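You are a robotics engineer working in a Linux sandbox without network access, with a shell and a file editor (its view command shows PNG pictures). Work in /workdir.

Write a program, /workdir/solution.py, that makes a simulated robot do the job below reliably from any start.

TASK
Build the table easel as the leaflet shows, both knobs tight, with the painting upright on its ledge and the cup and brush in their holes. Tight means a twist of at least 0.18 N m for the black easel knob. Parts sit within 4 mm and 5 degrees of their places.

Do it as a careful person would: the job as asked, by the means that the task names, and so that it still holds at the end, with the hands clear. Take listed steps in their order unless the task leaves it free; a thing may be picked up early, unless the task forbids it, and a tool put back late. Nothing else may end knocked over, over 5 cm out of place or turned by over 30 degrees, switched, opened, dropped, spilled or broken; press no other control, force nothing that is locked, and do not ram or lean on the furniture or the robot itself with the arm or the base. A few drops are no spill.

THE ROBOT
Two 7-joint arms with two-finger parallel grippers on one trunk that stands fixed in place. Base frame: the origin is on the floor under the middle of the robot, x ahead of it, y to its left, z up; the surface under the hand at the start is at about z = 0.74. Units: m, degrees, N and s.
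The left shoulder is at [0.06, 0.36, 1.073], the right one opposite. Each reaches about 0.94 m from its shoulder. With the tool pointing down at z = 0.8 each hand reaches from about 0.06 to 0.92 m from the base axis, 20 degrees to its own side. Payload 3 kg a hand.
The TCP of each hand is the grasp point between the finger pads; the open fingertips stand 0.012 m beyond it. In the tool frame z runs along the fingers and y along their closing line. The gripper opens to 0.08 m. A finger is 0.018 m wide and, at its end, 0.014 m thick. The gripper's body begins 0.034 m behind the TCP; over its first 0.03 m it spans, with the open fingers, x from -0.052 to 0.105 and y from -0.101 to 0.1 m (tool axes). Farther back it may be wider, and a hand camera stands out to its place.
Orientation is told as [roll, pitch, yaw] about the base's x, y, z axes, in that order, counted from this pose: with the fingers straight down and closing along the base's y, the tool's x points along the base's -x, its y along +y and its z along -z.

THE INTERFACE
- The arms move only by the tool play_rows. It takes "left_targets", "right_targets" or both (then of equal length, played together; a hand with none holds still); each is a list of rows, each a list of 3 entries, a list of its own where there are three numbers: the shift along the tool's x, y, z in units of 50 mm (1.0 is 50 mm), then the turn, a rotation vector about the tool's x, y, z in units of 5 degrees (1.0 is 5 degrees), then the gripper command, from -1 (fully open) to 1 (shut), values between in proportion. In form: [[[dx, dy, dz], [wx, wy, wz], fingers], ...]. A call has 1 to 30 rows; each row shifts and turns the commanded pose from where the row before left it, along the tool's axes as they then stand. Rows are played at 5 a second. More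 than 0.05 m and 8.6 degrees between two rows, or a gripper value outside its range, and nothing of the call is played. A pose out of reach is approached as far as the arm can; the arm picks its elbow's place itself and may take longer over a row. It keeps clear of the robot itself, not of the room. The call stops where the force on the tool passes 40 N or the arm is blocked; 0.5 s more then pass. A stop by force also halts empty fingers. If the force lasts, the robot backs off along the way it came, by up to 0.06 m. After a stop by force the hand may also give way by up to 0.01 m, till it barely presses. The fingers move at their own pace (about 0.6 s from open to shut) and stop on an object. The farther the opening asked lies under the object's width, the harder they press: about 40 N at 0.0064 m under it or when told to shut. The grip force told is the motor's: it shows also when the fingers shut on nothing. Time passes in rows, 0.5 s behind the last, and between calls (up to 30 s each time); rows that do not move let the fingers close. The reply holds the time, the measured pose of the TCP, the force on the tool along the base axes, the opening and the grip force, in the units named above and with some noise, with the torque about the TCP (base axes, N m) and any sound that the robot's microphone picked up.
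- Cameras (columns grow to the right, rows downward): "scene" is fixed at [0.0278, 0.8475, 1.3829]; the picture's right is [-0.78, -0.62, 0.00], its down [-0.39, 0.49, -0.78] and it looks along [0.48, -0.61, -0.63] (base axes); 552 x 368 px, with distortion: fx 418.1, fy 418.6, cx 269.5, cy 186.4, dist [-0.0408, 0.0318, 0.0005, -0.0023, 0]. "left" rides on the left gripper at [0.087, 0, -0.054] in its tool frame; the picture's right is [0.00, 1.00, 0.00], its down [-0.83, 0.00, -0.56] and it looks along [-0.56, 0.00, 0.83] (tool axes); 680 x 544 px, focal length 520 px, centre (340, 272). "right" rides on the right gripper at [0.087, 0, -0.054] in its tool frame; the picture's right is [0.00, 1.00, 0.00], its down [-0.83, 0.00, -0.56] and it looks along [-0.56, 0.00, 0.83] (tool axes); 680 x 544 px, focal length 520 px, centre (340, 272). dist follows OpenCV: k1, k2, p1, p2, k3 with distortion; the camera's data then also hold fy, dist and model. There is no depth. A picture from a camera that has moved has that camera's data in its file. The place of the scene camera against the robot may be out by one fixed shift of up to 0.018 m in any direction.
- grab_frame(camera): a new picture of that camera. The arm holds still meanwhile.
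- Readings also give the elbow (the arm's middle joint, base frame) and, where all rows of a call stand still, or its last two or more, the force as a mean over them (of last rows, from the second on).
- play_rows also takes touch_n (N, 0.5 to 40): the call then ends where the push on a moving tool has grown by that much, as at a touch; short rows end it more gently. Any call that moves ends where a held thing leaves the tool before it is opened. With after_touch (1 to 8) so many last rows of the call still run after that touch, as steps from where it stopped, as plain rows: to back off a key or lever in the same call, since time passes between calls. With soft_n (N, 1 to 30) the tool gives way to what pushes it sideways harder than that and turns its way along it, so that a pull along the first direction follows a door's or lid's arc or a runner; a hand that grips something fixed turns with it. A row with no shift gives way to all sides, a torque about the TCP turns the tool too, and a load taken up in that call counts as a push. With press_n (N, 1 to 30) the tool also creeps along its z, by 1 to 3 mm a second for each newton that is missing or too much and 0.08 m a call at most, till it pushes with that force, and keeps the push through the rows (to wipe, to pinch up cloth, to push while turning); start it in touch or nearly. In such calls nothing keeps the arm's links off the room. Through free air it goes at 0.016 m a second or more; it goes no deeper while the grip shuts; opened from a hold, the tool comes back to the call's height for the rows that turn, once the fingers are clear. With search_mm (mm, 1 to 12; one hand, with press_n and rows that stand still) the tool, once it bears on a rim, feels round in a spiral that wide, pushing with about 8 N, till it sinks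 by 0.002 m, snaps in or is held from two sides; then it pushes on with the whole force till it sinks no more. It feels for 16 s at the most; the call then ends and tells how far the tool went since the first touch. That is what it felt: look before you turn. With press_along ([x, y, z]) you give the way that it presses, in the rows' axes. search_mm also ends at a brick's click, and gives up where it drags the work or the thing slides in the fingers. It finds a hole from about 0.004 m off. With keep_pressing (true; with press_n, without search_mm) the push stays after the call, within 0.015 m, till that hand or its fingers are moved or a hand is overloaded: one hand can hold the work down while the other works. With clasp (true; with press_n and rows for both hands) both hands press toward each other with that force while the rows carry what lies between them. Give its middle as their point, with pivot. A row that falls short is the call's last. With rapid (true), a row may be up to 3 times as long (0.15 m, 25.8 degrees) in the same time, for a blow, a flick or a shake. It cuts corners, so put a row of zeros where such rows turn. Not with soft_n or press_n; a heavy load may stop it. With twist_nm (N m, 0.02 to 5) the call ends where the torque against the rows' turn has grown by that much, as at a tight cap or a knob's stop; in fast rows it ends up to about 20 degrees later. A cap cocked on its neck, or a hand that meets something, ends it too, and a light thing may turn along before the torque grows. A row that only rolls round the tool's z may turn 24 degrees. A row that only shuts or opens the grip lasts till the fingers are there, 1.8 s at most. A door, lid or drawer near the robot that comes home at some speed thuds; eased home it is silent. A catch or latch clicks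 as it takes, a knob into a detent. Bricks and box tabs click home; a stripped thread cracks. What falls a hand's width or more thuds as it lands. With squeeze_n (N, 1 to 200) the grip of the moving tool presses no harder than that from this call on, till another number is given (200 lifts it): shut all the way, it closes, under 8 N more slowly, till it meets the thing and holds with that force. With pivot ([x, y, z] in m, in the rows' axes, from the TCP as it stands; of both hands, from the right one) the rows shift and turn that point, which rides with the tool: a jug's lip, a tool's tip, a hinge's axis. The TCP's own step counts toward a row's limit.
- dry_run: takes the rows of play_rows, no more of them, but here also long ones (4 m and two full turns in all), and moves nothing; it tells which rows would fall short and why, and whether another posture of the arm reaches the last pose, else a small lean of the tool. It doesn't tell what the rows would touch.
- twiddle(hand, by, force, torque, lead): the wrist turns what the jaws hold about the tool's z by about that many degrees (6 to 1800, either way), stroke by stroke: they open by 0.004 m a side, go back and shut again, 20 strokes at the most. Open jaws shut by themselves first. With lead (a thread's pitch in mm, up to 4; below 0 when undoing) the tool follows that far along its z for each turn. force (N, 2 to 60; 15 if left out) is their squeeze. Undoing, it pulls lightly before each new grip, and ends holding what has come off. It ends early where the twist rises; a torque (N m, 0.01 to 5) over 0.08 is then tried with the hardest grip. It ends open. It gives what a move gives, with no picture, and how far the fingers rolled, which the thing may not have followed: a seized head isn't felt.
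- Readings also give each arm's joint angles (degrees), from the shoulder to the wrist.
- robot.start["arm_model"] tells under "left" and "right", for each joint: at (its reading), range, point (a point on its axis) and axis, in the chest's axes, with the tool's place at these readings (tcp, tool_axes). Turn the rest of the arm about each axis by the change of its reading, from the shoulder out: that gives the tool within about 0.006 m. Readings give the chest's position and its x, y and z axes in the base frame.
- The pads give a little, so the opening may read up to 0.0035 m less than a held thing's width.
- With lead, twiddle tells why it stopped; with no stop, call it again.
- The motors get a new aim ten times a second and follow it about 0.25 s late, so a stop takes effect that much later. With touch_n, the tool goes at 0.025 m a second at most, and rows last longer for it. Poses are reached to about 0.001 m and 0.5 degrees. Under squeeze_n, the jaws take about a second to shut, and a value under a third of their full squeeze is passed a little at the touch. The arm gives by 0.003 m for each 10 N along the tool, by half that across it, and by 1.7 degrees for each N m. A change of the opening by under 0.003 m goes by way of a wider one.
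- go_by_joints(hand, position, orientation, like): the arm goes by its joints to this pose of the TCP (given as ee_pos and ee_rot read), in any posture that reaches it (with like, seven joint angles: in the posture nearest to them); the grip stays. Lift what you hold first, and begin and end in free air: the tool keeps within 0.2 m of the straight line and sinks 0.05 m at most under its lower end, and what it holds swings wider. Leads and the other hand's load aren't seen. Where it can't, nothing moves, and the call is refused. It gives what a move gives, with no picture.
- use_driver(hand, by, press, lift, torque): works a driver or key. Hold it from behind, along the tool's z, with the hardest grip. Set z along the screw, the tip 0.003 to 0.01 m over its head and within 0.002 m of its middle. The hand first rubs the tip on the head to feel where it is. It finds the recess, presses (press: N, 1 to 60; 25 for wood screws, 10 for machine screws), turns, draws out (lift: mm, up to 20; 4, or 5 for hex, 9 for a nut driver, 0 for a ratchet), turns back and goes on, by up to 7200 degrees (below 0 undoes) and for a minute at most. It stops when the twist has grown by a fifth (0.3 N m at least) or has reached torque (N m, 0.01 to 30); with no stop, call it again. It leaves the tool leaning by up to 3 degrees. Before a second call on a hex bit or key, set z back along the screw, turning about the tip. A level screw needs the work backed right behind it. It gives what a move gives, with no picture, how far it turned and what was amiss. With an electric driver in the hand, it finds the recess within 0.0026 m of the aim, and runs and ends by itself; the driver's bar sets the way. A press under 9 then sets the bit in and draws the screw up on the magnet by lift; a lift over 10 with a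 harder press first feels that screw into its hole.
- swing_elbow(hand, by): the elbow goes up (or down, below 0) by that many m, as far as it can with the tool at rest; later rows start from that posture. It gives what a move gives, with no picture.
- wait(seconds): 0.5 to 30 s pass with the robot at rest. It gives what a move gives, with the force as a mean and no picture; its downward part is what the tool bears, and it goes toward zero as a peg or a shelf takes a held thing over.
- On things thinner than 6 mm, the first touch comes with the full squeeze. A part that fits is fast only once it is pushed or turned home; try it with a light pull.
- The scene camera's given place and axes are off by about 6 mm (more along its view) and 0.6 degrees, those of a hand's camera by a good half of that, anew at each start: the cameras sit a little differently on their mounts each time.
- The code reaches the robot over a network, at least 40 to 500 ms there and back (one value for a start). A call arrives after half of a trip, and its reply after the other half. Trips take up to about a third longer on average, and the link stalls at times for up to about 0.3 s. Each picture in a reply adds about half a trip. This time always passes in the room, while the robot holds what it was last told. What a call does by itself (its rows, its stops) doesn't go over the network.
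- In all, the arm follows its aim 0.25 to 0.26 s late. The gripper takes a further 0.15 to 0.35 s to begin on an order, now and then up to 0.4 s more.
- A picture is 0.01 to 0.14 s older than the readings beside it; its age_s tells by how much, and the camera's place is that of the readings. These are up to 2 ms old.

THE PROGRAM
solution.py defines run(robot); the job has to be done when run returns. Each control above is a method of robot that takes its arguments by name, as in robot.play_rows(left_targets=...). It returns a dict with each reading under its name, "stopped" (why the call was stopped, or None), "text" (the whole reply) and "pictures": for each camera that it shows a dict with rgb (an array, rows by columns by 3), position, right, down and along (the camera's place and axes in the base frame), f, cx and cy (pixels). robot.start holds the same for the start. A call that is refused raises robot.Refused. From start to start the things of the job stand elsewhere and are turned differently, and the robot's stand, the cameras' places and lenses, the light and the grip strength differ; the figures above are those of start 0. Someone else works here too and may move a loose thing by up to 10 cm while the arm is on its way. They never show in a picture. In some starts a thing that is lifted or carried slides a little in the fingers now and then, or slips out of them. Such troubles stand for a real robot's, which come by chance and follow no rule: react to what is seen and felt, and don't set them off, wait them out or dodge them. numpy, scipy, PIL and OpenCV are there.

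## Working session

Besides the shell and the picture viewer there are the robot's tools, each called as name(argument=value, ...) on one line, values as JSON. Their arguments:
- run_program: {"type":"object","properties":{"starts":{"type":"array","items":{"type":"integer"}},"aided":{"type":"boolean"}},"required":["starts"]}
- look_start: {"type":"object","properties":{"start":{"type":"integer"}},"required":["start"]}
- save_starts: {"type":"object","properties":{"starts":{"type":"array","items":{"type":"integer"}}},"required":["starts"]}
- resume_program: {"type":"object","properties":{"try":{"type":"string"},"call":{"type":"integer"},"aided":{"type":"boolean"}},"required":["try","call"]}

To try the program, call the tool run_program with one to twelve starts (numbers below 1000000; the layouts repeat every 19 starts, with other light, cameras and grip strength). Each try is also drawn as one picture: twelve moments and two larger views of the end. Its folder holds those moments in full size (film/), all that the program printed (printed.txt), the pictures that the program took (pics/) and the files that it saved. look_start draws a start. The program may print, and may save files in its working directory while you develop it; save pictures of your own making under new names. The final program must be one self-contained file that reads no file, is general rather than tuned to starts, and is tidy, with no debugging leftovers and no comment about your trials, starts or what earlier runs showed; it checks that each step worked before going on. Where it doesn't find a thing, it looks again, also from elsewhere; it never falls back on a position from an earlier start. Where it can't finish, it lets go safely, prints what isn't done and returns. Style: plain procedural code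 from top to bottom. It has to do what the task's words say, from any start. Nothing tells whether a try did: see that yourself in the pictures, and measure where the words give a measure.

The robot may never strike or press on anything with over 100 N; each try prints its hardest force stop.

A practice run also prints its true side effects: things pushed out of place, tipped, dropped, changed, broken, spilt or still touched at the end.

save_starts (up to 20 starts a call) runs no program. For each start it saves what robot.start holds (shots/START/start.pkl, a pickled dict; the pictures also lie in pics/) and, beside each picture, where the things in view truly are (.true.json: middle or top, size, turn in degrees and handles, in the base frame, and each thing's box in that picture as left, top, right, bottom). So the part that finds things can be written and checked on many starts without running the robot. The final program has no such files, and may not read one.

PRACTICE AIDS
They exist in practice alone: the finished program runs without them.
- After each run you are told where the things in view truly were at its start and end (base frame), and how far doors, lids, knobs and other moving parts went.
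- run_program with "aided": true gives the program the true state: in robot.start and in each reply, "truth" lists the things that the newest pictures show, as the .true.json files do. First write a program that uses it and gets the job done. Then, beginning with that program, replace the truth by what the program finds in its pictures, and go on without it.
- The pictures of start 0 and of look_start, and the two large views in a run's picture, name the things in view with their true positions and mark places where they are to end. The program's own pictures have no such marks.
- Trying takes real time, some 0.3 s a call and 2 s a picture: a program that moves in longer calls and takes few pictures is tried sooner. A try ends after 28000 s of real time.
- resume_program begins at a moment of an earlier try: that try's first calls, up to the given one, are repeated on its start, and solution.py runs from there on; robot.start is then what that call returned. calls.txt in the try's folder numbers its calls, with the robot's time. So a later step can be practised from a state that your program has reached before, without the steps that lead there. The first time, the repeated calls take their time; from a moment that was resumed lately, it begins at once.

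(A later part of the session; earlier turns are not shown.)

```bash
cd /workdir && wc -l src/* && cat src/80_work.py
```

```text
   164 src/10_geometry.py
    87 src/15_hand.py
    76 src/20_kit.py
   213 src/30_fit.py
    66 src/32_colour.py
   112 src/35_room.py
   266 src/40_motion.py
   153 src/50_find.py
   144 src/55_fallen.py
   494 src/60_plan.py
   254 src/70_see.py
   514 src/80_work.py
   199 src/90_run.py
  2742 total


# ---------------------------------------------------------------- handling the parts

def note_grip(hand, name, pose, grip):
    """Notes that a hand has shut on a part at a pose; the pads set it straight between them."""
    held = inverse(tool(hand)) @ pose
    held = held if gap(held, inverse(grip["tool"]))[1] < 8 else inverse(grip["tool"])
    held = frame(rotation=align((held @ grip["tool"])[:3, 1], Y)) @ held
    state["held"][hand], state["bite"][hand] = (name, shifted(held, -Y * (held @ grip["tool"])[1, 3])), opening(hand)


def holds(hand, grip):
    return -3.5 * MM < opening(hand) - grip["width"] < 2.5 * MM


def pick(hand, name, grip, station):
    """Grips a part and lifts it; where the fingertips have to go near to the ground, they feel for it first."""
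    _, planned, width, _ = station
    depths = np.arange(0, 10, 0.25) * MM
    room = finger_room(np.array([shifted(planned, -depth * Z) for depth in depths]), width, bodies_of(parts_now([name])))
    spare = depths[np.r_[room[:-1] < 0, True].argmax()]
    sink = np.clip(spare - MM, 0, grip["sink"])
    at = planned = shifted(planned, -sink * Z)
    spare -= sink
    set_grip(hand, width)
    travel(hand, shifted(at, 0.04 * Z))
    settle(hand, shifted(at, 0.04 * Z), MM)
    views, others = [look(hand)], parts_now([name])
    _, quality = refined(kind_of(name), state["poses"][name], views, spread_of(1.5, 1.5), others, True)
    print("    last look %.2f" % quality, (apply(_, SHAPES[kind_of(name)]["middle"]) - apply(state["poses"][name], SHAPES[kind_of(name)]["middle"])) / MM)  #DBG
    expect(name, quality > 0.4 or shown(parts_named([name]), views, others) < 50)
    if nudge(hand, -0.034 * Z, 0.004, touch_n=5):
        nudge(hand, 0.05 * Z, 0.008)
        expect(name, False)
    if feel(hand, (at[2, 3] - tool(hand)[2, 3] - (spare < 6 * MM) * (spare + 3 * MM)) * Z, 3):
        at = shifted(at, np.clip(tool(hand)[2, 3] + max(spare * (spare < 6 * MM), MM) - at[2, 3], -3 * MM, 3 * MM) * Z)
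    for rise in (0, 1.3 * MM, 2.6 * MM):
        settle(hand, shifted(at, rise * Z), 0.8 * MM)
        set_grip(hand, 0)
        print("    pick", name, "width %.1f" % (opening(hand) / MM), p6(inverse(at) @ tool(hand)), "dz %.1f" % ((at - planned)[2, 3] / MM), spare / MM, sink / MM)  #DBG
        if opening(hand) < grip["width"] + 2.5 * MM:
            break
        set_grip(hand, width)
    if not holds(hand, grip):
        set_grip(hand, width)
        nudge(hand, 0.05 * Z, 0.008)
        expect(name, False)
    note_grip(hand, name, shifted(state["poses"].pop(name), (at - planned)[:3, 3]), grip)
    state["tried"].pop(name, None)
    nudge(hand, 0.04 * Z, 0.008)


def release(hand, name, width, out):
    """Lets the part, which is known by this name from now on, settle between the fingers; then opens them and draws back."""
    state["poses"][name] = tool(hand) @ state["held"].pop(hand)[1]
    set_grip(hand, min(width, opening(hand) + 4.5 * MM))
    set_grip(hand, width)
    nudge(hand, out, 0.01)


def put_down(hand, spot, station):
    name, grip = state["held"][hand]
    at = shifted(nearest_spin(name, spot, station[1] @ grip) @ inverse(grip), station[3] * Z)
    travel(hand, shifted(at, 0.02 * Z))
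    settle(hand, shifted(at, 0.02 * Z), MM)
    nudge(hand, -0.014 * Z, 0.004, touch_n=3) or feel(hand, -(0.006 if station[3] else 0.012) * Z, 2, 0.6 * MM)
    print("    put_down", name, p6(inverse(at) @ tool(hand)))  #DBG
    release(hand, name, station[2], 0.05 * Z)
    state["poses"][name] = set_level(name, state["poses"][name])
    state["poses"][name][2, 3] = spot[2, 3]


def set_aside(hand):
    """Lays the part in a hand down in a free spot."""
    name, grip = state["held"][hand][0], grip_now(hand)
    for attitude in attitudes_of(kind_of(name)):
        options = [(stations(kind_of(name), spot, [grip], bodies_of(parts_now([name])), Z, [0.024])[hand][0], spot) for spot in resting_spots(name, attitude, True)]
        station, spot = min(options, key=lambda option: option[0][0], default=((np.inf,), None))
        if np.isfinite(station[0]):
            return put_down(hand, spot, station)
    nudge(hand, (state["table"] - tool(hand)[2, 3]) * Z, 0.004, touch_n=3)
    release(hand, name, min(0.08, opening(hand) + 0.02), 0.05 * Z)
    state["missing"].add(name)


def hand_over(hand, goal):
    """Passes a slat that is held by its edges to the other hand, which takes it by its faces."""
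    name, taker = state["held"][hand][0], other(hand)
    park(taker)
    set_grip(taker, 0.03)
    for giving, grip, side in meetings(hand, goal):
        if reach(hand, giving) and go(taker, drawn_back(load_pose(hand) @ side @ grip["tool"], 0.17), 8):
            break
    else:
        park(taker)
        set_aside(hand)
        raise RuntimeError("the hands cannot meet")
    fit_load(hand, [look(taker), look(hand)])
    at = load_pose(hand) @ side @ grip["tool"]
    try:
        if not move(taker, drawn_back(at, 0.03), 0.005, touch_n=4):
            settle(taker, drawn_back(at, 0.03), MM)
            if not move(taker, at, 0.003, touch_n=3):
                set_grip(taker, 0)
        status("handed %s" % p6(grip["tool"]), taker)  #DBG
        if not holds(taker, grip):
            raise RuntimeError("the other hand missed the slat")
        note_grip(taker, name, load_pose(hand) @ side, grip)
        del state["held"][hand]
    finally:
        for empty in set(HANDS) - set(state["held"]):
            set_grip(empty, 0.055 if empty == hand else 0.03)
            move(empty, drawn_back(state["aim"][empty], 0.17), 0.015)
    park(hand)


def draw_out(name):
    """Draws a part that no grip reaches into the open, if there is a way."""
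    _, hand, at, shift = best_drag(name)
    if hand:
        print("  drag", hand, p6(at), shift / MM, tz(kind_of(name)))  #DBG
        park(other(hand))
        set_grip(hand, 0)
        travel(hand, shifted(at, 0.03 * Z))
        settle(hand, shifted(at, 0.03 * Z), MM)
        nudge(hand, -0.024 * Z, 0.004, touch_n=4) or feel(hand, -0.012 * Z, 3)
        state["missing"].add(name)
        state["poses"][name] = shifted(state["poses"][name], shift)
        press(hand, [shifted(state["aim"][hand], shift * max(0, row - 4) / 25) for row in range(30)], -Z, 4, soft_n=10)
        status("dragged %s" % (p6(tool(hand)) - p6(at))[:3], hand)  #DBG
        nudge(hand, 0.04 * Z, 0.008)


def push_base(hand, start, shift):
    """Slides the base with two open fingers, starting anew where it sticks, and looks where it has got to."""
    way = unit(shift)
    park(other(hand))
    set_grip(hand, 0.08)
    travel(hand, shifted(start, 0.04 * Z - 0.008 * way))
    settle(hand, shifted(start, 0.04 * Z - 0.008 * way), MM)
    landed = nudge(hand, -0.04 * Z, 0.004, touch_n=5)
    if not landed:
        for _ in range(4):
            stuck = move(hand, shifted(start, shift + 0.002 * Z), 0.004, touch_n=22)
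            status("pushed", hand)  #DBG
            if not stuck:
                break
        shift = way * max(0, way @ (tool(hand) - start)[:3, 3])
        state["poses"].update({name: shifted(state["poses"][name], shift) for name in easel_names()})
        nudge(hand, -0.006 * way, 0.003)
    nudge(hand, 0.05 * Z, 0.01)
    expect("base", not landed)
    look_over_easel()


def nearest_spin(name, pose, now):
    """Of the poses that are the same for a symmetric part, the one nearest to another."""
    count = SPINS.get(kind_of(name), 1)
    angle = yaw_of(pose[:3, :3].T @ now[:3, 0])
    return pose @ frame(rotation=turn(Z, angle if count > 2 else 180 * round(angle / 180) * (count - 1)))


def guide_moves(goal):
    """For each upright that guides a part, the move from its place on the base to where it stands."""
    return [state["poses"][guide] @ inverse(PLACES[guide]["pose"]) for guide in PLACES[goal]["on"]] or [state["poses"]["base"]]


def spans(goal):
    return len(PLACES[goal]["on"]) == 2


def gate_of(goal):
    """The pose at which a part enters its place, as its guides stand, and the way in."""
    place, moves = PLACES[goal], guide_moves(goal)
    gate = shifted(place["pose"], -place["way"] * place["entry"])
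    if len(moves) == 1:
        return moves[0] @ gate, moves[0][:3, :3] @ place["way"]
    ends = [apply(move @ gate, end) for move, end in zip(moves, ENDS)]
    return frame(np.mean(ends, axis=0), turn(Z, yaw_of(ends[1] - ends[0]))), -Z


def mouths_of(goal):
    """The poses from which a part enters. One that spans both uprights goes in aslant, one end after the other;
    the first end then draws its upright along."""
    gate, moves = gate_of(goal)[0], guide_moves(goal)
    if len(moves) == 1:
        return [gate]
    aslant, nominal = gate @ frame(rotation=turn(Y, -2.4)), shifted(PLACES[goal]["pose"], PLACES[goal]["entry"] * Z)
    shifts = [apply(move @ nominal, end) - apply(aslant, end) for move, end in zip(moves, ENDS)]
    return [shifted(aslant, shift - (kind_of(goal) == "slat") * gate[:3, 0] * (gate[:3, 0] @ shift)) for shift in shifts]


def hold_at(hand, goal, pose, within=0.45 * MM):
    """Brings the part in a hand to a pose close by, minding most the end that goes in first."""
    grip = state["held"][hand][1]
    settle(hand, nearest_spin(goal, pose, load_pose(hand)) @ inverse(grip), within, apply(grip, lead_points(goal)))


def bring(hand, goal, station):
    """Carries the part to just before its place, with a look from above the easel, and measures how it sits in the hand.
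    Returns the station, which is another if the part has slid in the fingers."""
    grip, gate = state["held"][hand][1], gate_of(goal)[0]
    hover = shifted(nearest_spin(goal, gate, station[1] @ grip), state["poses"]["base"][:3, :3] @ PLACES[goal]["hover"])
    top = max(apply(pose, SHAPES[kind]["corners"])[:, 2].max() for kind, pose in parts_named(easel_names()))
    rise = top + 0.025 - apply(hover, SHAPES[kind_of(goal)]["corners"])[:, 2].min()
    if go(hand, shifted(hover, max(rise, 0.01) * Z) @ inverse(grip)):
        watchful_look(hand)
    travel(hand, hover @ inverse(grip))
    (measure_knob if kind_of(goal) == "knob" else measure_load)(hand, goal)
    park(other(hand))
    distance, angle = gap(inverse(grip), inverse(state["held"][hand][1]))
    if distance > (3.5 if kind_of(goal) == "knob" else 5) * MM or angle > 5:
        station = end_stations(goal, [grip_now(hand)])[hand][0]
        if kind_of(goal) == "knob" or not np.isfinite(station[0]):
            set_aside(hand)
            raise RuntimeError(f"the {kind_of(goal)} has slid in the fingers")
        travel(hand, nearest_spin(goal, hover, load_pose(hand)) @ inverse(state["held"][hand][1]))
    state["placing"] = goal
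    return station


KNOB_TWIST, PITCH, STROKE, KNOB_STROKES = 0.35, 1.2 * MM, 270, 7
HEXAGON = circle(1, 6)[[0, 3, 1, 4, 2, 5]]
HOPS = np.vstack([(0, 0), 1.2 * HEXAGON[:, ::-1], 2.2 * HEXAGON, 4.2 * HEXAGON[:2], 3.3 * HEXAGON[:, ::-1]]) * MM
# The ways (degrees, in the base's axes) in which a part may lean to find its hole, and how far (mm) it starts from the hole's edge.
LEANS = {"upright": (list(itertools.product((7, -7), repeat=2)), 5), "brace": ([(8, 6), (-8, 6)], 3.5),
         "brush": (circle(10, 8), 3), "cup": (circle(6, 8), 4)}


def depth_of(hand, goal):
    gate, way = gate_of(goal)
    return (load_pose(hand)[:3, 3] - gate[:3, 3]) @ way


def draw_together(hand, goal, mouth):
    """The ledge's weight spreads the uprights: the rail, on one stud, pushes them along until they resist.
    Returns the pose at which its other hole is then over the other stud."""
    along = state["poses"]["base"][:3, 0]
    hold_at(hand, goal, shifted(mouth, 2 * MM * Z), 0.8 * MM)
    feel(hand, 0.013 * along, 2)
    status("drawn", hand)  #DBG
    return shifted(mouth, along * ((load_pose(hand) - mouth)[:3, 3] @ along - 2.5 * MM))


def push_home(hand, goal):
    """Pushes a part on with a yielding hand, harder each time; tells whether it has reached its place."""
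    for force in (5, 5, 8, 11):
        before = depth_of(hand, goal)
        press(hand, [state["aim"][hand]] * 10, gate_of(goal)[1], force, soft_n=2)
        status("pushed %d" % force, hand)  #DBG
        left = PLACES[goal]["entry"] - depth_of(hand, goal)
        if left < MM or depth_of(hand, goal) < before + MM and not 3.5 * MM < left < PLACES[goal]["entry"] - (8 if kind_of(goal) == "peg" else 4) * MM:
            break
    return left < 3.5 * MM


def lean_in(hand, goal):
    """Leans the part, slides its lowest corner into the corner of the hole and stands it up; tells whether it went home."""
    (leans, inset), base, grip = LEANS[kind_of(goal)], state["poses"]["base"][:3, :3], state["held"][hand][1]
    gate, lead, options = nearest_spin(goal, gate_of(goal)[0], load_pose(hand)), lead_points(goal), []
    for lean in [base @ (*lean, 0) for lean in leans]:
        corner = lead[(apply(gate, lead) @ lean).argmax()]
        about, slide = frame(apply(gate, corner)), unit(lean) * inset * MM
        start = shifted(about @ frame(rotation=turn(np.cross(Z, lean), 1)) @ inverse(about) @ gate, 2 * MM * Z - slide) @ inverse(grip)
        room = room_along(hand, [shifted(start, by) for by in (0 * Z, 2 * slide - 0.008 * Z)], loaded=False).min()
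        options.append((room - 0.002 * tilt_cost(start), start, corner, slide))
    options.sort(key=lambda option: -option[0])
    print("    leans", *["%.1f" % (option[0] / MM) for option in options])  #DBG
    for wider, (_, start, corner, slide) in zip((1, 1.35, 1.7), [option for k, option in enumerate(options) if k == 0 or option[0] > 0] * 3):
        start, slide = shifted(start, slide - wider * slide), wider * slide
        move(hand, shifted(start, 0.005 * Z + slide / 2), 0.01, 3)
        settle(hand, start, 0.8 * MM, apply(grip, corner[None]))
        feel(hand, -0.008 * Z, 1.5)
        status("touch", hand)  #DBG
        press(hand, line(hand, state["aim"][hand], shifted(state["aim"][hand], 2 * slide), 0.8 * MM), -Z, 2)
        upright = shifted(gate, apply(load_pose(hand), corner) - apply(gate, corner)) @ inverse(grip)
        press(hand, line(hand, state["aim"][hand], upright, 2 * MM, 1.5), -Z, 2, soft_n=2)
        status("stood", hand)  #DBG
        if push_home(hand, goal):
            return True
        nudge(hand, Z * (depth_of(hand, goal) + 0.008), 3 * MM)
    return False


def hop_in(hand, goal):
    """Feels the part into its place, with small hops where it lands on the rim; tells whether it went in.
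    A long part that meets the rim too far down has tipped in the fingers."""
    way, inside = gate_of(goal)[1], (7.5 if kind_of(goal) == "peg" else 3) * MM
    across = state["poses"]["base"][:3, :3] @ align(-Z, PLACES[goal]["way"])[:, :2]
    for end, mouth in enumerate(mouths_of(goal)):
        if end and kind_of(goal) == "rail":
            mouth = draw_together(hand, goal, mouth)
        for hop in HOPS:
            hold_at(hand, goal, shifted(mouth, across @ hop - way * 2 * MM))
            stopped = feel(hand, way * (inside + 4.5 * MM), 1.5)
            if kind_of(goal) == "peg" and 4.5 * MM < depth_of(hand, goal) < inside:
                feel(hand, way * 5 * MM, 3)
            status("hop %s" % (hop / MM), hand)  #DBG
            if (load_pose(hand) - mouth)[:3, 3] @ way > inside:
                if stopped and spans(goal):
                    return False
                break
            nudge(hand, -way * 2.5 * MM, 2 * MM)
        else:
            return False
    return True


def slide_home(hand, goal, short):
    """Slides the entered part on, to its place or to short of it, from where it drops; tells whether it got there."""
    gate, way = gate_of(goal)
    left = lambda: PLACES[goal]["entry"] - depth_of(hand, goal)
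    if kind_of(goal) == "rail":
        gate = shifted(state["poses"]["base"] @ PLACES[goal]["pose"], -way * PLACES[goal]["entry"])
    for _ in range(3):
        if spans(goal):
            hold_at(hand, goal, shifted(gate, way * depth_of(hand, goal)), 0.8 * MM)
        if left() > short + 6 * MM:
            nudge(hand, way * (left() - short - 4 * MM), 2.5 * MM, touch_n=4)
            status("slide", hand)  #DBG
        elif not feel(hand, way * (left() - short + 3 * MM * (short == 0)), 4) or left() < short + 2.5 * MM:
            break
    status("home", hand)  #DBG
    if left() < short + (12 if PLACES[goal]["drop"] else 2.5) * MM and kind_of(goal) != "peg":
        return True
    return short == 0 and (left() < 8 * MM or not spans(goal)) and push_home(hand, goal)


def press_peg(goal):
    """Pushes a peg home with shut fingertips, since the ledge works it outward when the easel rocks; tells whether it felt home."""
    seat, way = seat_of(goal, state["poses"][goal]), gate_of(goal)[1]
    found = peg_stations(seat, parts_now([goal]))
    options = sorted(((cost, at, hand) for hand in HANDS for cost, at, _, _ in found[hand] if np.isfinite(cost)), key=lambda option: option[0])
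    for cost, at, hand in options[:5]:
        print("    press_peg", goal, hand, "%.1f" % cost)  #DBG
        park(other(hand))
        set_grip(hand, 0)
        if reach(hand, shifted(at, -0.022 * way)):
            break
    else:
        return False
    settle(hand, shifted(at, -0.022 * way), MM)
    left = lambda: (at - tool(hand))[:3, 3] @ way
    for force in (3, 5):
        felt = feel(hand, way * (left() + 6 * MM), force)
        status("peg left %.1f" % (left() / MM), hand)  #DBG
        if left() < 1.5 * MM:
            break
    home = felt and -5 * MM < left() < 3 * MM
    nudge(hand, -way * (0.015 - left()), 0.005)
    true_state(goal)  #DBG
    if home:
        state["poses"][goal] = seat
    return home


def weight_on(hand):
    return -call("wait", seconds=1.0)[hand + "_mean force"][2]


def catch_thread(hand, goal):
    """Sets the knob on its stud and turns it a little; tells whether a light pull shows that the thread has caught."""
    gate, free = gate_of(goal)[0], weight_on(hand)
    for hop in HOPS[:13]:
        hold_at(hand, goal, shifted(gate, 1.3 * tool(hand)[:3, :2] @ hop[::-1] + 3 * MM * Z), 0.6 * MM)
        feel(hand, -7 * MM * Z, 2)
        status("stud %s" % (hop / MM), hand)  #DBG
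        press(hand, [spun(hand, -angle) for angle in range(0, 105, 8)], -Z, 3, soft_n=1.5)
        status("turned", hand)  #DBG
        nudge(hand, 3.5 * MM * Z, MM)
        if weight_on(hand) > free + 0.7:
            feel(hand, -5 * MM * Z, 3)
            return True
        nudge(hand, 2 * MM * Z, MM)
        move(hand, spun(hand, 104))
    nudge(hand, 0.008 * Z)
    return False


def rolled(hand, degrees):
    """Poses that roll the tool about its own axis."""
    count = int(abs(degrees) / 23) + 1
    return [state["aim"][hand] @ frame(rotation=turn(Z, degrees * (k + 1) / count)) for k in range(count)]


def run_down(hand):
    """Runs the caught knob down most of its thread, in long strokes with a light grip."""
    sense = np.sign(arm_chain(hand, joints(hand)[None])[1][0, 6] @ tool(hand)[:3, 2])
    for _ in range(KNOB_STROKES):
        back = rolled(hand, sense * (EASY_POSTURE[6] - joints(hand)[6]) - STROKE / 2)
        if set_grip(hand, 0.036, back + [shifted(back[-1], -PITCH * STROKE / 360 * Z)]) or set_grip(hand, 0.0245, rolled(hand, STROKE)):
            raise RuntimeError("the hand was stopped while it turned the knob")
        status("stroke %s %s" % (joints(hand)[6], tz("knob")), hand)  #DBG
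    set_grip(hand, 0.036, rolled(hand, -STROKE / 2))


def tighten(hand, goal):
    """Turns the knob on until a new grip no longer moves it before the twist has risen."""
    for _ in range(8):
        reply = call("twiddle", hand=hand, by=1800, lead=PITCH / MM, torque=KNOB_TWIST, force=40)
        state["aim"][hand] = tool(hand)
        status("twiddle %s %s" % (reply["fingers rolled"], reply["stopped"]), hand)  #DBG
        if "torque asked for" in (reply["stopped"] or "") and abs(reply["fingers rolled"]) < 20:
            state["tight"].add(goal)
            break
    set_grip(hand, 0.045)
    nudge(hand, 0.03 * Z, 0.01)
    state["poses"][goal] = guide_moves(goal)[0] @ PLACES[goal]["pose"]
    if goal not in state["tight"]:
        raise RuntimeError("the knob does not get tight")


def fit_knob(hand, goal, station):
    bring(hand, goal, station)
    if not catch_thread(hand, goal):
        raise RuntimeError("the knob does not catch on its stud")
    centre = load_pose(hand)[:3, 3]
    release(hand, goal, 0.042, 0 * Z)
    settle(hand, posed(centre + 0.016 * Z, spin_and_lean(tool(hand))[0]), MM)
    checkpoint("caught")  #DBG
    run_down(hand)
    tighten(hand, goal)


def tighten_again(hand, goal):
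    """Goes back to a knob that is on its stud, and turns it tight."""
    above = [posed(state["poses"][goal][:3, 3] + 0.046 * Z, spin) for spin in range(0, 360, 30)]
    above = above[arm_room(hand, np.array(above), bodies_of(parts_now()), spine_parked(other(hand)), 0.1).argmax()]
    park(other(hand))
    set_grip(hand, 0.042)
    travel(hand, above)
    settle(hand, above, MM)
    nudge(hand, -0.03 * Z, 0.004, touch_n=3)
    tighten(hand, goal)


def take_out(hand, goal):
    """Draws a part that did not go in back; one that spans both uprights is measured and set level first, lest it lifts them."""
    if spans(goal) and depth_of(hand, goal) > 0:
        measure_load(hand, goal)
        park(other(hand))
        gate, way = gate_of(goal)
        hold_at(hand, goal, shifted(gate, way * min((apply(load_pose(hand), ENDS) - gate[:3, 3]) @ way)), 0.8 * MM)
        status("levelled", hand)  #DBG
    nudge(hand, -gate_of(goal)[1] * max(0, depth_of(hand, goal) + 0.01), 3 * MM)


def lean_back(hand):
    """Loosens the grip on the standing painting, slides the fingers up to its top edge and tips it toward the rail."""
    name, pose = state["held"][hand][0], load_pose(hand)
    rise = apply(pose, 0.142 * Z)[2] - apply(tool(hand), finger_points(0))[:, 2].min()
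    raised = shifted(state["aim"][hand], max(rise, 0) * Z)
    tipped = pose @ frame(rotation=turn(X, -8)) @ inverse(pose) @ raised
    set_grip(hand, opening(hand) + 4.5 * MM, line(hand, state["aim"][hand], raised, 0.004) + line(hand, raised, tipped, 0.003))
    state["held"][hand] = name, inverse(tool(hand)) @ pose
    status("leaned", hand)  #DBG


def fit_part(hand, goal, station):
    kind, station, (gate, way) = kind_of(goal), bring(hand, goal, station), gate_of(goal)
    if not (lean_in(hand, goal) if kind in LEANS else hop_in(hand, goal) and slide_home(hand, goal, station[3])):
        take_out(hand, goal)
        raise RuntimeError(f"the {kind} does not go in")
    if kind == "brush":
        hold_at(hand, goal, shifted(gate, way * (depth_of(hand, goal) - 0.5 * MM)))
        status("centred", hand)  #DBG
    if kind == "painting":
        lean_back(hand)
    release(hand, goal, station[2], -way * (depth_of(hand, goal) + (0.035 if kind == "brush" else 0.012)))
    state["poses"][goal] = state["poses"][goal] @ PLACES[goal]["tips"]


def seat_of(goal, near):
    """Where a part belongs as the easel stands, turned like a pose near it."""
    moves, place = guide_moves(goal), PLACES[goal]
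    return nearest_spin(goal, (moves[0] if len(moves) == 1 else state["poses"]["base"]) @ place["pose"] @ place["tips"], near)


def misfit(goal, pose):
    """How far (m) and by what angle (degrees) a pose is off a part's seat."""
    seat, middle = seat_of(goal, pose), SHAPES[kind_of(goal)]["middle"]
    return np.linalg.norm(apply(pose, middle) - apply(seat, middle)), gap(pose, seat)[1]


def check_seat(hand, goal):
    """Looks whether a part sits in its place, in doubt with both hands' cameras; if not, it counts as loose again."""
    kind, way, seat = kind_of(goal), gate_of(goal)[1], seat_of(goal, state["poses"][goal])
    short = (seat - state["poses"][goal])[:3, 3] @ way
    starts = [seat, shifted(state["poses"][goal], way * short)] + [shifted(state["poses"][goal], way * part) for part in np.arange(0, short - 0.003, 0.006)]
    state["poses"][goal], views, quality = starts[1], [], 0.0
    spread = spread_of([1.5, 1.5, 0.5], 0.5) if kind == "knob" else spread_of(1.5, 1.5)
    farthest, steepest = (7 * MM, 2.2 if state["attempt"] < 4 else 6) if kind == "brush" else (5 * MM, 6)
    for eye in (hand, other(hand)):
        park(other(eye))
        fresh = easel_views(eye, goal, goal, seat, 0.8 * MM)
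        anchor(fresh, apply(seat, lead_points(goal)).mean(0), goal)
        views += fresh
        if views:
            fits = [(fit([(kind, start)], views, start, spread, parts_now([goal]), play=True), start) for start in starts]
            (move, quality), start = max(fits, key=lambda found: found[0][1] + 0.1 * (misfit(goal, found[0][0] @ found[1])[0] < 5 * MM))
            state["poses"][goal] = move @ start
            distance, angle = misfit(goal, move @ start)
            note_fit(views)  #DBG
            true_state(goal)  #DBG
            print("    seat %.1f mm %.1f deg" % (distance / MM, angle), *["%.2f" % found[0][1] for found in fits], p6(inverse(seat) @ move @ start))  #DBG
            if quality > 0.5 and distance < farthest and angle < steepest:
                break
    else:
        if views and not (kind == "peg" and press_peg(goal)):
            state["poses"][goal + " astray"] = state["poses"].pop(goal)
            expect(goal + " astray", quality > 0.7)
            raise RuntimeError(f"the {kind} does not sit in its place")
    state["poses"][goal][2, 3] = seat[2, 3]
```

```bash
cd /workdir && cat src/90_run.py && cat src/20_kit.py
```

```text
# ---------------------------------------------------------------- the job

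KIT = FIXTURES + ["ledge", "rail", "upright 1", "upright 2", "slat 1", "slat 2", "slat 3", "painting",
                  "brace 1", "brace 2", "peg 1", "peg 2", "brush", "cup", "knob 1", "knob 2"]


def calibrate(views):
    """Fits the cameras' mounts, and the base, to pictures of the base."""
    for _ in range(2):
        base = state["poses"]["base"]
        base = state["poses"]["base"] = frame((*base[:2, 3], state["table"]), turn(Z, yaw_of(base[:3, 0])))
        move, _ = fit([("base", base)], views, pivot_of("base", base), spread_of([3, 3, 0.01], [0.01, 0.01, 1]),
                         parts_now(["base"]), calibrate=True, search=False)
        state["poses"]["base"] = move @ base
    print("    mounts", *[p6(state["mount"][hand]) for hand in HANDS], p6(state["poses"]["base"]))  #DBG


def survey():
    for hand in HANDS:
        nudge(hand, Z * (1.2 - tool(hand)[2, 3]), 0.045)
    views = overview()
    state["top"] = table_top(views)
    for name in KIT:
        boxed = kind_of(name) in ("slat", "painting", "brace", "peg", "brush")
        pose, value = search(name, views, apply(state["poses"]["small_tray"], SHAPES["small_tray"]["corners"]) if boxed else None)
        state["poses"][name] = frame((0.55, 0.1, 0)) if pose is None else pose
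        print("   ", name, "%.2f" % value, p6(state["poses"][name])) if value < 0.5 else 0  #DBG
        if value < FOUND[kind_of(name)]:
            state["missing"].add(name)
            if name in FIXTURES:
                find(name)
        if name == "base":
            calibrate(views)
    for view in views:
        del view["shares"]
    for hand in HANDS[::-1]:
        park(other(hand))
        spots = viewpoints(hand, apply(state["poses"]["base"], SHAPES["base"]["middle"]), (0.3,), (15, 45))
        seen = [view["tool"] for view in views if view["hand"] == hand]
        while spots and len(seen) < 8:
            _, spot = spots.pop(np.argmax([min(gap(spot, pose)[1] for pose in seen) - 25 * cost for cost, spot in spots]))
            if go(hand, spot):
                seen.append(spot)
                views.append(look(hand))
    calibrate(views)
    for name in KIT[1:]:
        kind = kind_of(name)
        state["poses"][name], _ = refined(kind, state["poses"][name], views, spread_of(2, [*RESTS[kind][0]["loose"], 1.5]), parts_now([name]))
    print(*["%s %s" % (name, p6(pose)) for name, pose in state["poses"].items()], sep="\n", file=open("survey.txt", "w"))  #DBG


def take(names, planner):
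    """Looks closely at the part that a planner chooses and picks it up; returns the hand, its next station and the spot to set it down."""
    _, name, hand, *_ = planner(names)
    park(other(hand))
    look_at(hand, name)
    cost, name, hand, grip, start, end, spot = planner([name])
    if not np.isfinite(cost):
        draw_out(name)
        raise RuntimeError(f"no grip suits the {kind_of(name)}")
    print("  plan %.1f" % cost, name, hand, p6(grip["tool"]), "relay" if spot is not None else "", "drop %.0f" % (end[3] / MM))  #DBG
    park(other(hand))
    pick(hand, name, grip, start)
    return hand, end, spot


def clear_away(name):
    if np.isfinite(plan_aside([name])[0]):
        hand, station, spot = take([name], plan_aside)
        put_down(hand, spot, station)


def make_room():
    """Slides the base where things stand too close to work behind it, and lays aside the parts that the easel would shut in."""
    for _ in range(3):
        push = best_push()
        if push is None:
            break
        print("  push", push[0], push[2] / MM, push[3])  #DBG
        for name in push[3]:
            clear_away(name)
        push_base(*push[:3])
    for name in ["ledge", "rail"] + small_things():
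        if name not in state["missing"] and crowded(name):
            clear_away(name)


def fetch(goal):
    """Takes up a part for a place, in a grip that suits the place; returns the hand and its station there."""
    kind = kind_of(goal)
    for _ in range(5):
        for hand, (name, _) in list(state["held"].items()):
            if kind_of(name) == kind == "slat" and opening(hand) > 0.02:
                hand_over(hand, goal)
                hand = other(hand)
            station = end_stations(goal, [grip_now(hand)])[hand][0]
            if kind_of(name) == kind and np.isfinite(station[0]):
                return hand, station
            set_aside(hand)
        names = [name for name in state["poses"] if kind_of(name) == kind and name not in PLACES and name not in state["missing"]]
        if not names:
            raise RuntimeError(f"no {kind} is to be found")
        hand, station, spot = take(names, lambda some: plan(some, goal))
        if spot is not None:
            put_down(hand, spot, station)
            checkpoint("relay " + goal)  #DBG
        elif np.isfinite(station[0]):
            return hand, station
    raise RuntimeError(f"no grip takes the {kind} to its place")


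def back_off():
    """After a mishap: opens the empty hands a little and takes both out of the way."""
    for hand in set(HANDS) - set(state["held"]):
        set_grip(hand, min(0.08, opening(hand) + 0.01))
    for hand in sorted(HANDS, key=lambda hand: hand in state["held"]) * 2:
        if gap(waiting_place(hand), state["aim"][hand])[0] > 0.01 and not go(hand, waiting_place(hand)):
            nudge(hand, 0.04 * Z, 0.004, touch_n=8)
    for hand in HANDS:
        park(hand)


def try_step(goal, afresh):
    """Puts one part in its place, or checks it if it is there already. Afresh means with a new grip and a new look at the easel."""
    kind = kind_of(goal)
    for hand in list(state["held"]) if afresh and kind != "painting" or goal == "base" else ():
        set_aside(hand)
    for name in sorted(state["missing"]):
        if kind_of(name) in ("base", kind) or goal == "base":
            find(name)
    if afresh:
        look_over_easel()
    if goal == "base" or afresh and kind in ("upright", "brace", "peg") and "ledge placed" not in state["poses"]:
        make_room()
    if goal not in state["poses"]:
        state["worker"], station = fetch(goal)
        (fit_knob if kind == "knob" else fit_part)(state["worker"], goal, station)
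    elif goal == "base" or kind == "peg" and press_peg(goal):
        return
    check_seat(state["worker"], goal)
    if kind == "knob" and goal not in state["tight"]:
        tighten_again(state["worker"], goal)


def take_step(goal):
    """Does one step, and starts over after a mishap; tells whether it is done."""
    troubles = []
    for attempt in range(9):
        state.update(attempt=attempt, margin=max(1, 4 - attempt) * MM)
        try:
            if troubles and "not go in" not in troubles[-1] and "not catch" not in troubles[-1]:
                back_off()
            try_step(goal, len(troubles) > 1 and troubles[-1] == troubles[-2] and "slipped" not in troubles[-1])
            checkpoint("done " + goal)  #DBG
            return True
        except state["mishaps"] as trouble:
            print(f"{goal}: {trouble}")
            print(__import__("traceback").format_exc()) if not isinstance(trouble, RuntimeError) else 0  #DBG
            checkpoint("trouble")  #DBG
            troubles.append(str(trouble))
            if troubles[-5:] == [str(trouble)] * 5 or troubles[-2:] == [str(trouble)] * 2 and "to be found" in str(trouble): return False  #DBG
        finally:
            state["placing"] = None
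    return False


def stand_clear():
    """Lays down what the hands still hold, and takes them away from the work."""
    for _ in range(3):
        try:
            for hand in list(state["held"]):
                set_aside(hand)
            return back_off()
        except state["mishaps"] as trouble:
            print("Standing clear:", trouble)


def run(robot):
    start_up(robot)
    steps = ["base"]
    for goal in PLACES:
        steps += [goal] + ["peg left", "peg right"] * (kind_of(goal) in ("knob", "cup"))
    steps.append("painting placed")
    try:
        survey()
        checkpoint("survey")  #DBG
        steps[1:3] = sorted(steps[1:3], key=lambda goal: -(state["poses"]["base"] @ PLACES[goal]["pose"])[:2, 3] @ (1, 0.5))
        skipped = []  #DBG
        while steps and (take_step(steps[0]) or kind_of(steps[0]) in ("brace", "slat", "knob", "painting", "brush", "cup") and not dev_skip(steps[0], skipped)):  #DBG
            steps.pop(0)  #DBG
        steps = steps + skipped  #DBG
        while steps and take_step(steps[0]):  #FINAL
            steps.pop(0)
    except state["mishaps"] as trouble:
        print("Stopped:", trouble)
    stand_clear()
    print("Not done: " + ", ".join(dict.fromkeys(steps)) if steps else "The easel is built.")

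# ---------------------------------------------------------------- the kit
# Axes of every part as it sits in the easel: x to the right, y to the back, z up.

def tray(width, depth, holders):
    """An open tray; holders are (x, y, width, depth, height)."""
    x, y = width / 2, depth / 2
    rims = [box(-x, x, -y, 4 - y, 0, 10), box(-x, x, y - 4, y, 0, 10), box(-x, 4 - x, -y, y, 0, 10), box(x - 4, x, -y, y, 0, 10)]
    blocks = [box(u - w / 2, u + w / 2, v - d / 2, v + d / 2, 6, 6 + h) for u, v, w, d, h in holders]
    return shape([box(-x, x, -y, y, 0, 6)] + rims + blocks, spacing=5)


SHAPES = {
    "small_tray": tray(290, 330, [(x, y, 16, 16, 12) for x in (-85, -5) for y in (-5, 40, 85)] + [(x, 135, 14, 14, 20) for x in (-77, -13)]
                       + [(x, 20, 19, 38, 11) for x in (70, 115)] + [(100, 125, 17, 17, 20)] + [(x, -61, 14, 19, 3) for x in (-96, 6)]),
    "long_tray": tray(290, 280, [(0, y, 240, 8, 6) for y in (-55, 55)]),
    "leaflet": shape([box(-210, 210, 0, 30, -1, 0, sharp=False), prism([(0, 0), (200, 0), (165, 300)], 0, -210, 210)], spacing=8),
    "base": shape([box(-118, 118, -88, 88, 0, 26)],
                  lines=[edge for x in (-85, 85) for edge in rectangle(x, 22, 26, 20.8, 24.8) + rectangle(x, 57, 26, 11, 31)],
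                  rings=[((-95, -62, 26), Z, 4.35), ((80, -58, 26), Z, 20.8)], spacing=4),
    "upright": shape([box(-10, 4, -12, 12, 0, 198), box(4, 10, -12, 12, 0, 73), box(4, 10, -12, -3.65, 73, 198),
                      box(4, 10, 3.65, 12, 73, 198), cylinder(2.6, 198, 217, -2)],
                     rings=[((x, 0, 56), X, 3.4) for x in (-10, 10)], rods=[(199, 215, 2.6, 2.6, -2)], spacing=2.5),
    "brace": shape([prism([(0, 0), (45, 0), (45, 8), (11, 33), (0, 33)], 0, -5, 5), box(-5, 5, 7.5, 37.5, -14, 0)], spacing=1.5),
    "peg": shape([cylinder(7, -22, 0), cylinder(3, 0, 20)], rings=[((0, 0, -22), Z, 6.5), ((0, 0, 0), Z, 6.8), ((0, 0, 20), Z, 2.2)],
                 rods=[(-20, -1, 7, 7, 0), (1, 18.5, 3, 3, 0)]),
    "ledge": shape([box(-112, 112, -46, -13, 0, 13), box(-74, 74, -13, 13, 0, 13), box(-112, -96, -13, 13, 0, 13),
                    box(96, 112, -13, 13, 0, 13), box(-112, 112, 13, 21, 0, 34), box(-112, 112, -46, -40, 13, 21)], spacing=3),
    "slat": shape([box(-80, 80, -3, 3, 0, 39)], spacing=2.5),
    "rail": shape([box(-104, 104, -14, 14, 0, 12)], rings=[((x, 0, z), Z, 4) for x in (-87, 87) for z in (0, 12)], spacing=2.5),
    "stud": shape([cylinder(2.6, 198, 217, -2)], rings=[((-2, 0, 217), Z, 2)], rods=[(199, 216, 2.6, 2.6, -2)] * 2),
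    "knob": shape([cylinder(13.5, 3.3, 14), cylinder(8.5, 0, 3.3)], rods=[(4, 12.5, 13.7, 13.7, 0), (0.3, 3, 8.5, 8.5, 0)],
                  rings=[((0, 0, z), Z, r) for z, r in ((14, 12.9), (14, 3), (3.3, 13.4), (0, 8.5), (0, 3))]),
    "painting": shape([box(-52.5, 52.5, -2, 2, 0, 150)], spacing=2.5),
    "cup": shape([cylinder(20, 0, 34)], rings=[((0, 0, 0), Z, 20), ((0, 0, 34), Z, 20), ((0, 0, 34), Z, 17)], rods=[(1, 33, 20, 20, 0)]),
    "brush": shape([cylinder(4, 0, 105.5), solid([(*point, z) for point in circle(4, 12) for z in (105.5, 137)] + [(0, 0, 154)])],
                   rings=[((0, 0, z), Z, r) for z, r in ((0, 3), (105.5, 4), (128.5, 4))], rods=[(1, 136, 4, 4, 0), (139, 152, 3.8, 0.8, 0)]),
}


PAINTING_HOLDER = frame_mm(-45, 135, 6)
HOLES = [(-85, 22, 17), (85, 22, 17), (-85, 57, 17), (85, 57, 17), (-95, -62, 6), (80, -58, 23)]
MORTISE = 20
FOOT = 26 - MORTISE
PEG_LEVEL = FOOT + 56
SHELF = PEG_LEVEL + 7 + 13
TOP = FOOT + 198
ENDS = np.array([(-87, 0, 0), (87, 0, 0)]) * MM


def place(pose, entry, on=(), way=-Z, drop=0, hover=None, tips=0):
    """A part's place on the base: its pose, how far before that it enters, the uprights that guide it, which way
    it goes in, how far it may slide by itself, where it waits first, and how far it tips forward when let go."""
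    return {"pose": pose, "entry": entry * MM, "on": ["upright " + side for side in on], "way": way, "drop": drop * MM,
            "hover": (-12 * way if hover is None else np.array(hover)) * MM, "tips": frame(rotation=turn(X, tips))}


# The leaflet's steps, in their order.
PLACES = {
    "upright left": place(frame_mm(-85, 22, FOOT), MORTISE),
    "upright right": place(frame_mm(85, 22, FOOT, turn(Z, 180)), MORTISE),
    "brace left": place(frame_mm(-85, 34.5, 26), 14, hover=(0, 5, 10)),
    "brace right": place(frame_mm(85, 34.5, 26), 14, hover=(0, 5, 10)),
    "peg left": place(frame_mm(-95, 22, PEG_LEVEL, turn(Y, 90)), 20, ["left"], X),
    "peg right": place(frame_mm(95, 22, PEG_LEVEL, turn(Y, -90)), 20, ["right"], -X),
    "ledge placed": place(frame_mm(0, 22, SHELF - 13), TOP - SHELF + 13, HANDS, drop=42, hover=(0, 0, 31), tips=3),
    "slat low": place(frame_mm(0, 22, SHELF), TOP - SHELF, HANDS, drop=42),
    "slat middle": place(frame_mm(0, 22, SHELF + 39), TOP - SHELF - 39, HANDS, drop=54),
    "slat high": place(frame_mm(0, 22, SHELF + 78), TOP - SHELF - 78, HANDS, drop=12),
    "rail placed": place(frame_mm(0, 22, TOP), 19, HANDS),
    "knob left": place(frame_mm(-87, 22, TOP + 12), 7, ["left"], hover=(0, 0, 18)),
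    "knob right": place(frame_mm(87, 22, TOP + 12), 7, ["right"], hover=(0, 0, 18)),
    "painting placed": place(frame_mm(0, -14, SHELF - 2, turn(X, 3)), 11, way=unit(np.array([0, -2, -3])), hover=(0, 0, 12), tips=-12),
    "brush placed": place(frame_mm(-95, -62, 6), 20),
    "cup placed": place(frame_mm(80, -58, 16), 10),
}
```

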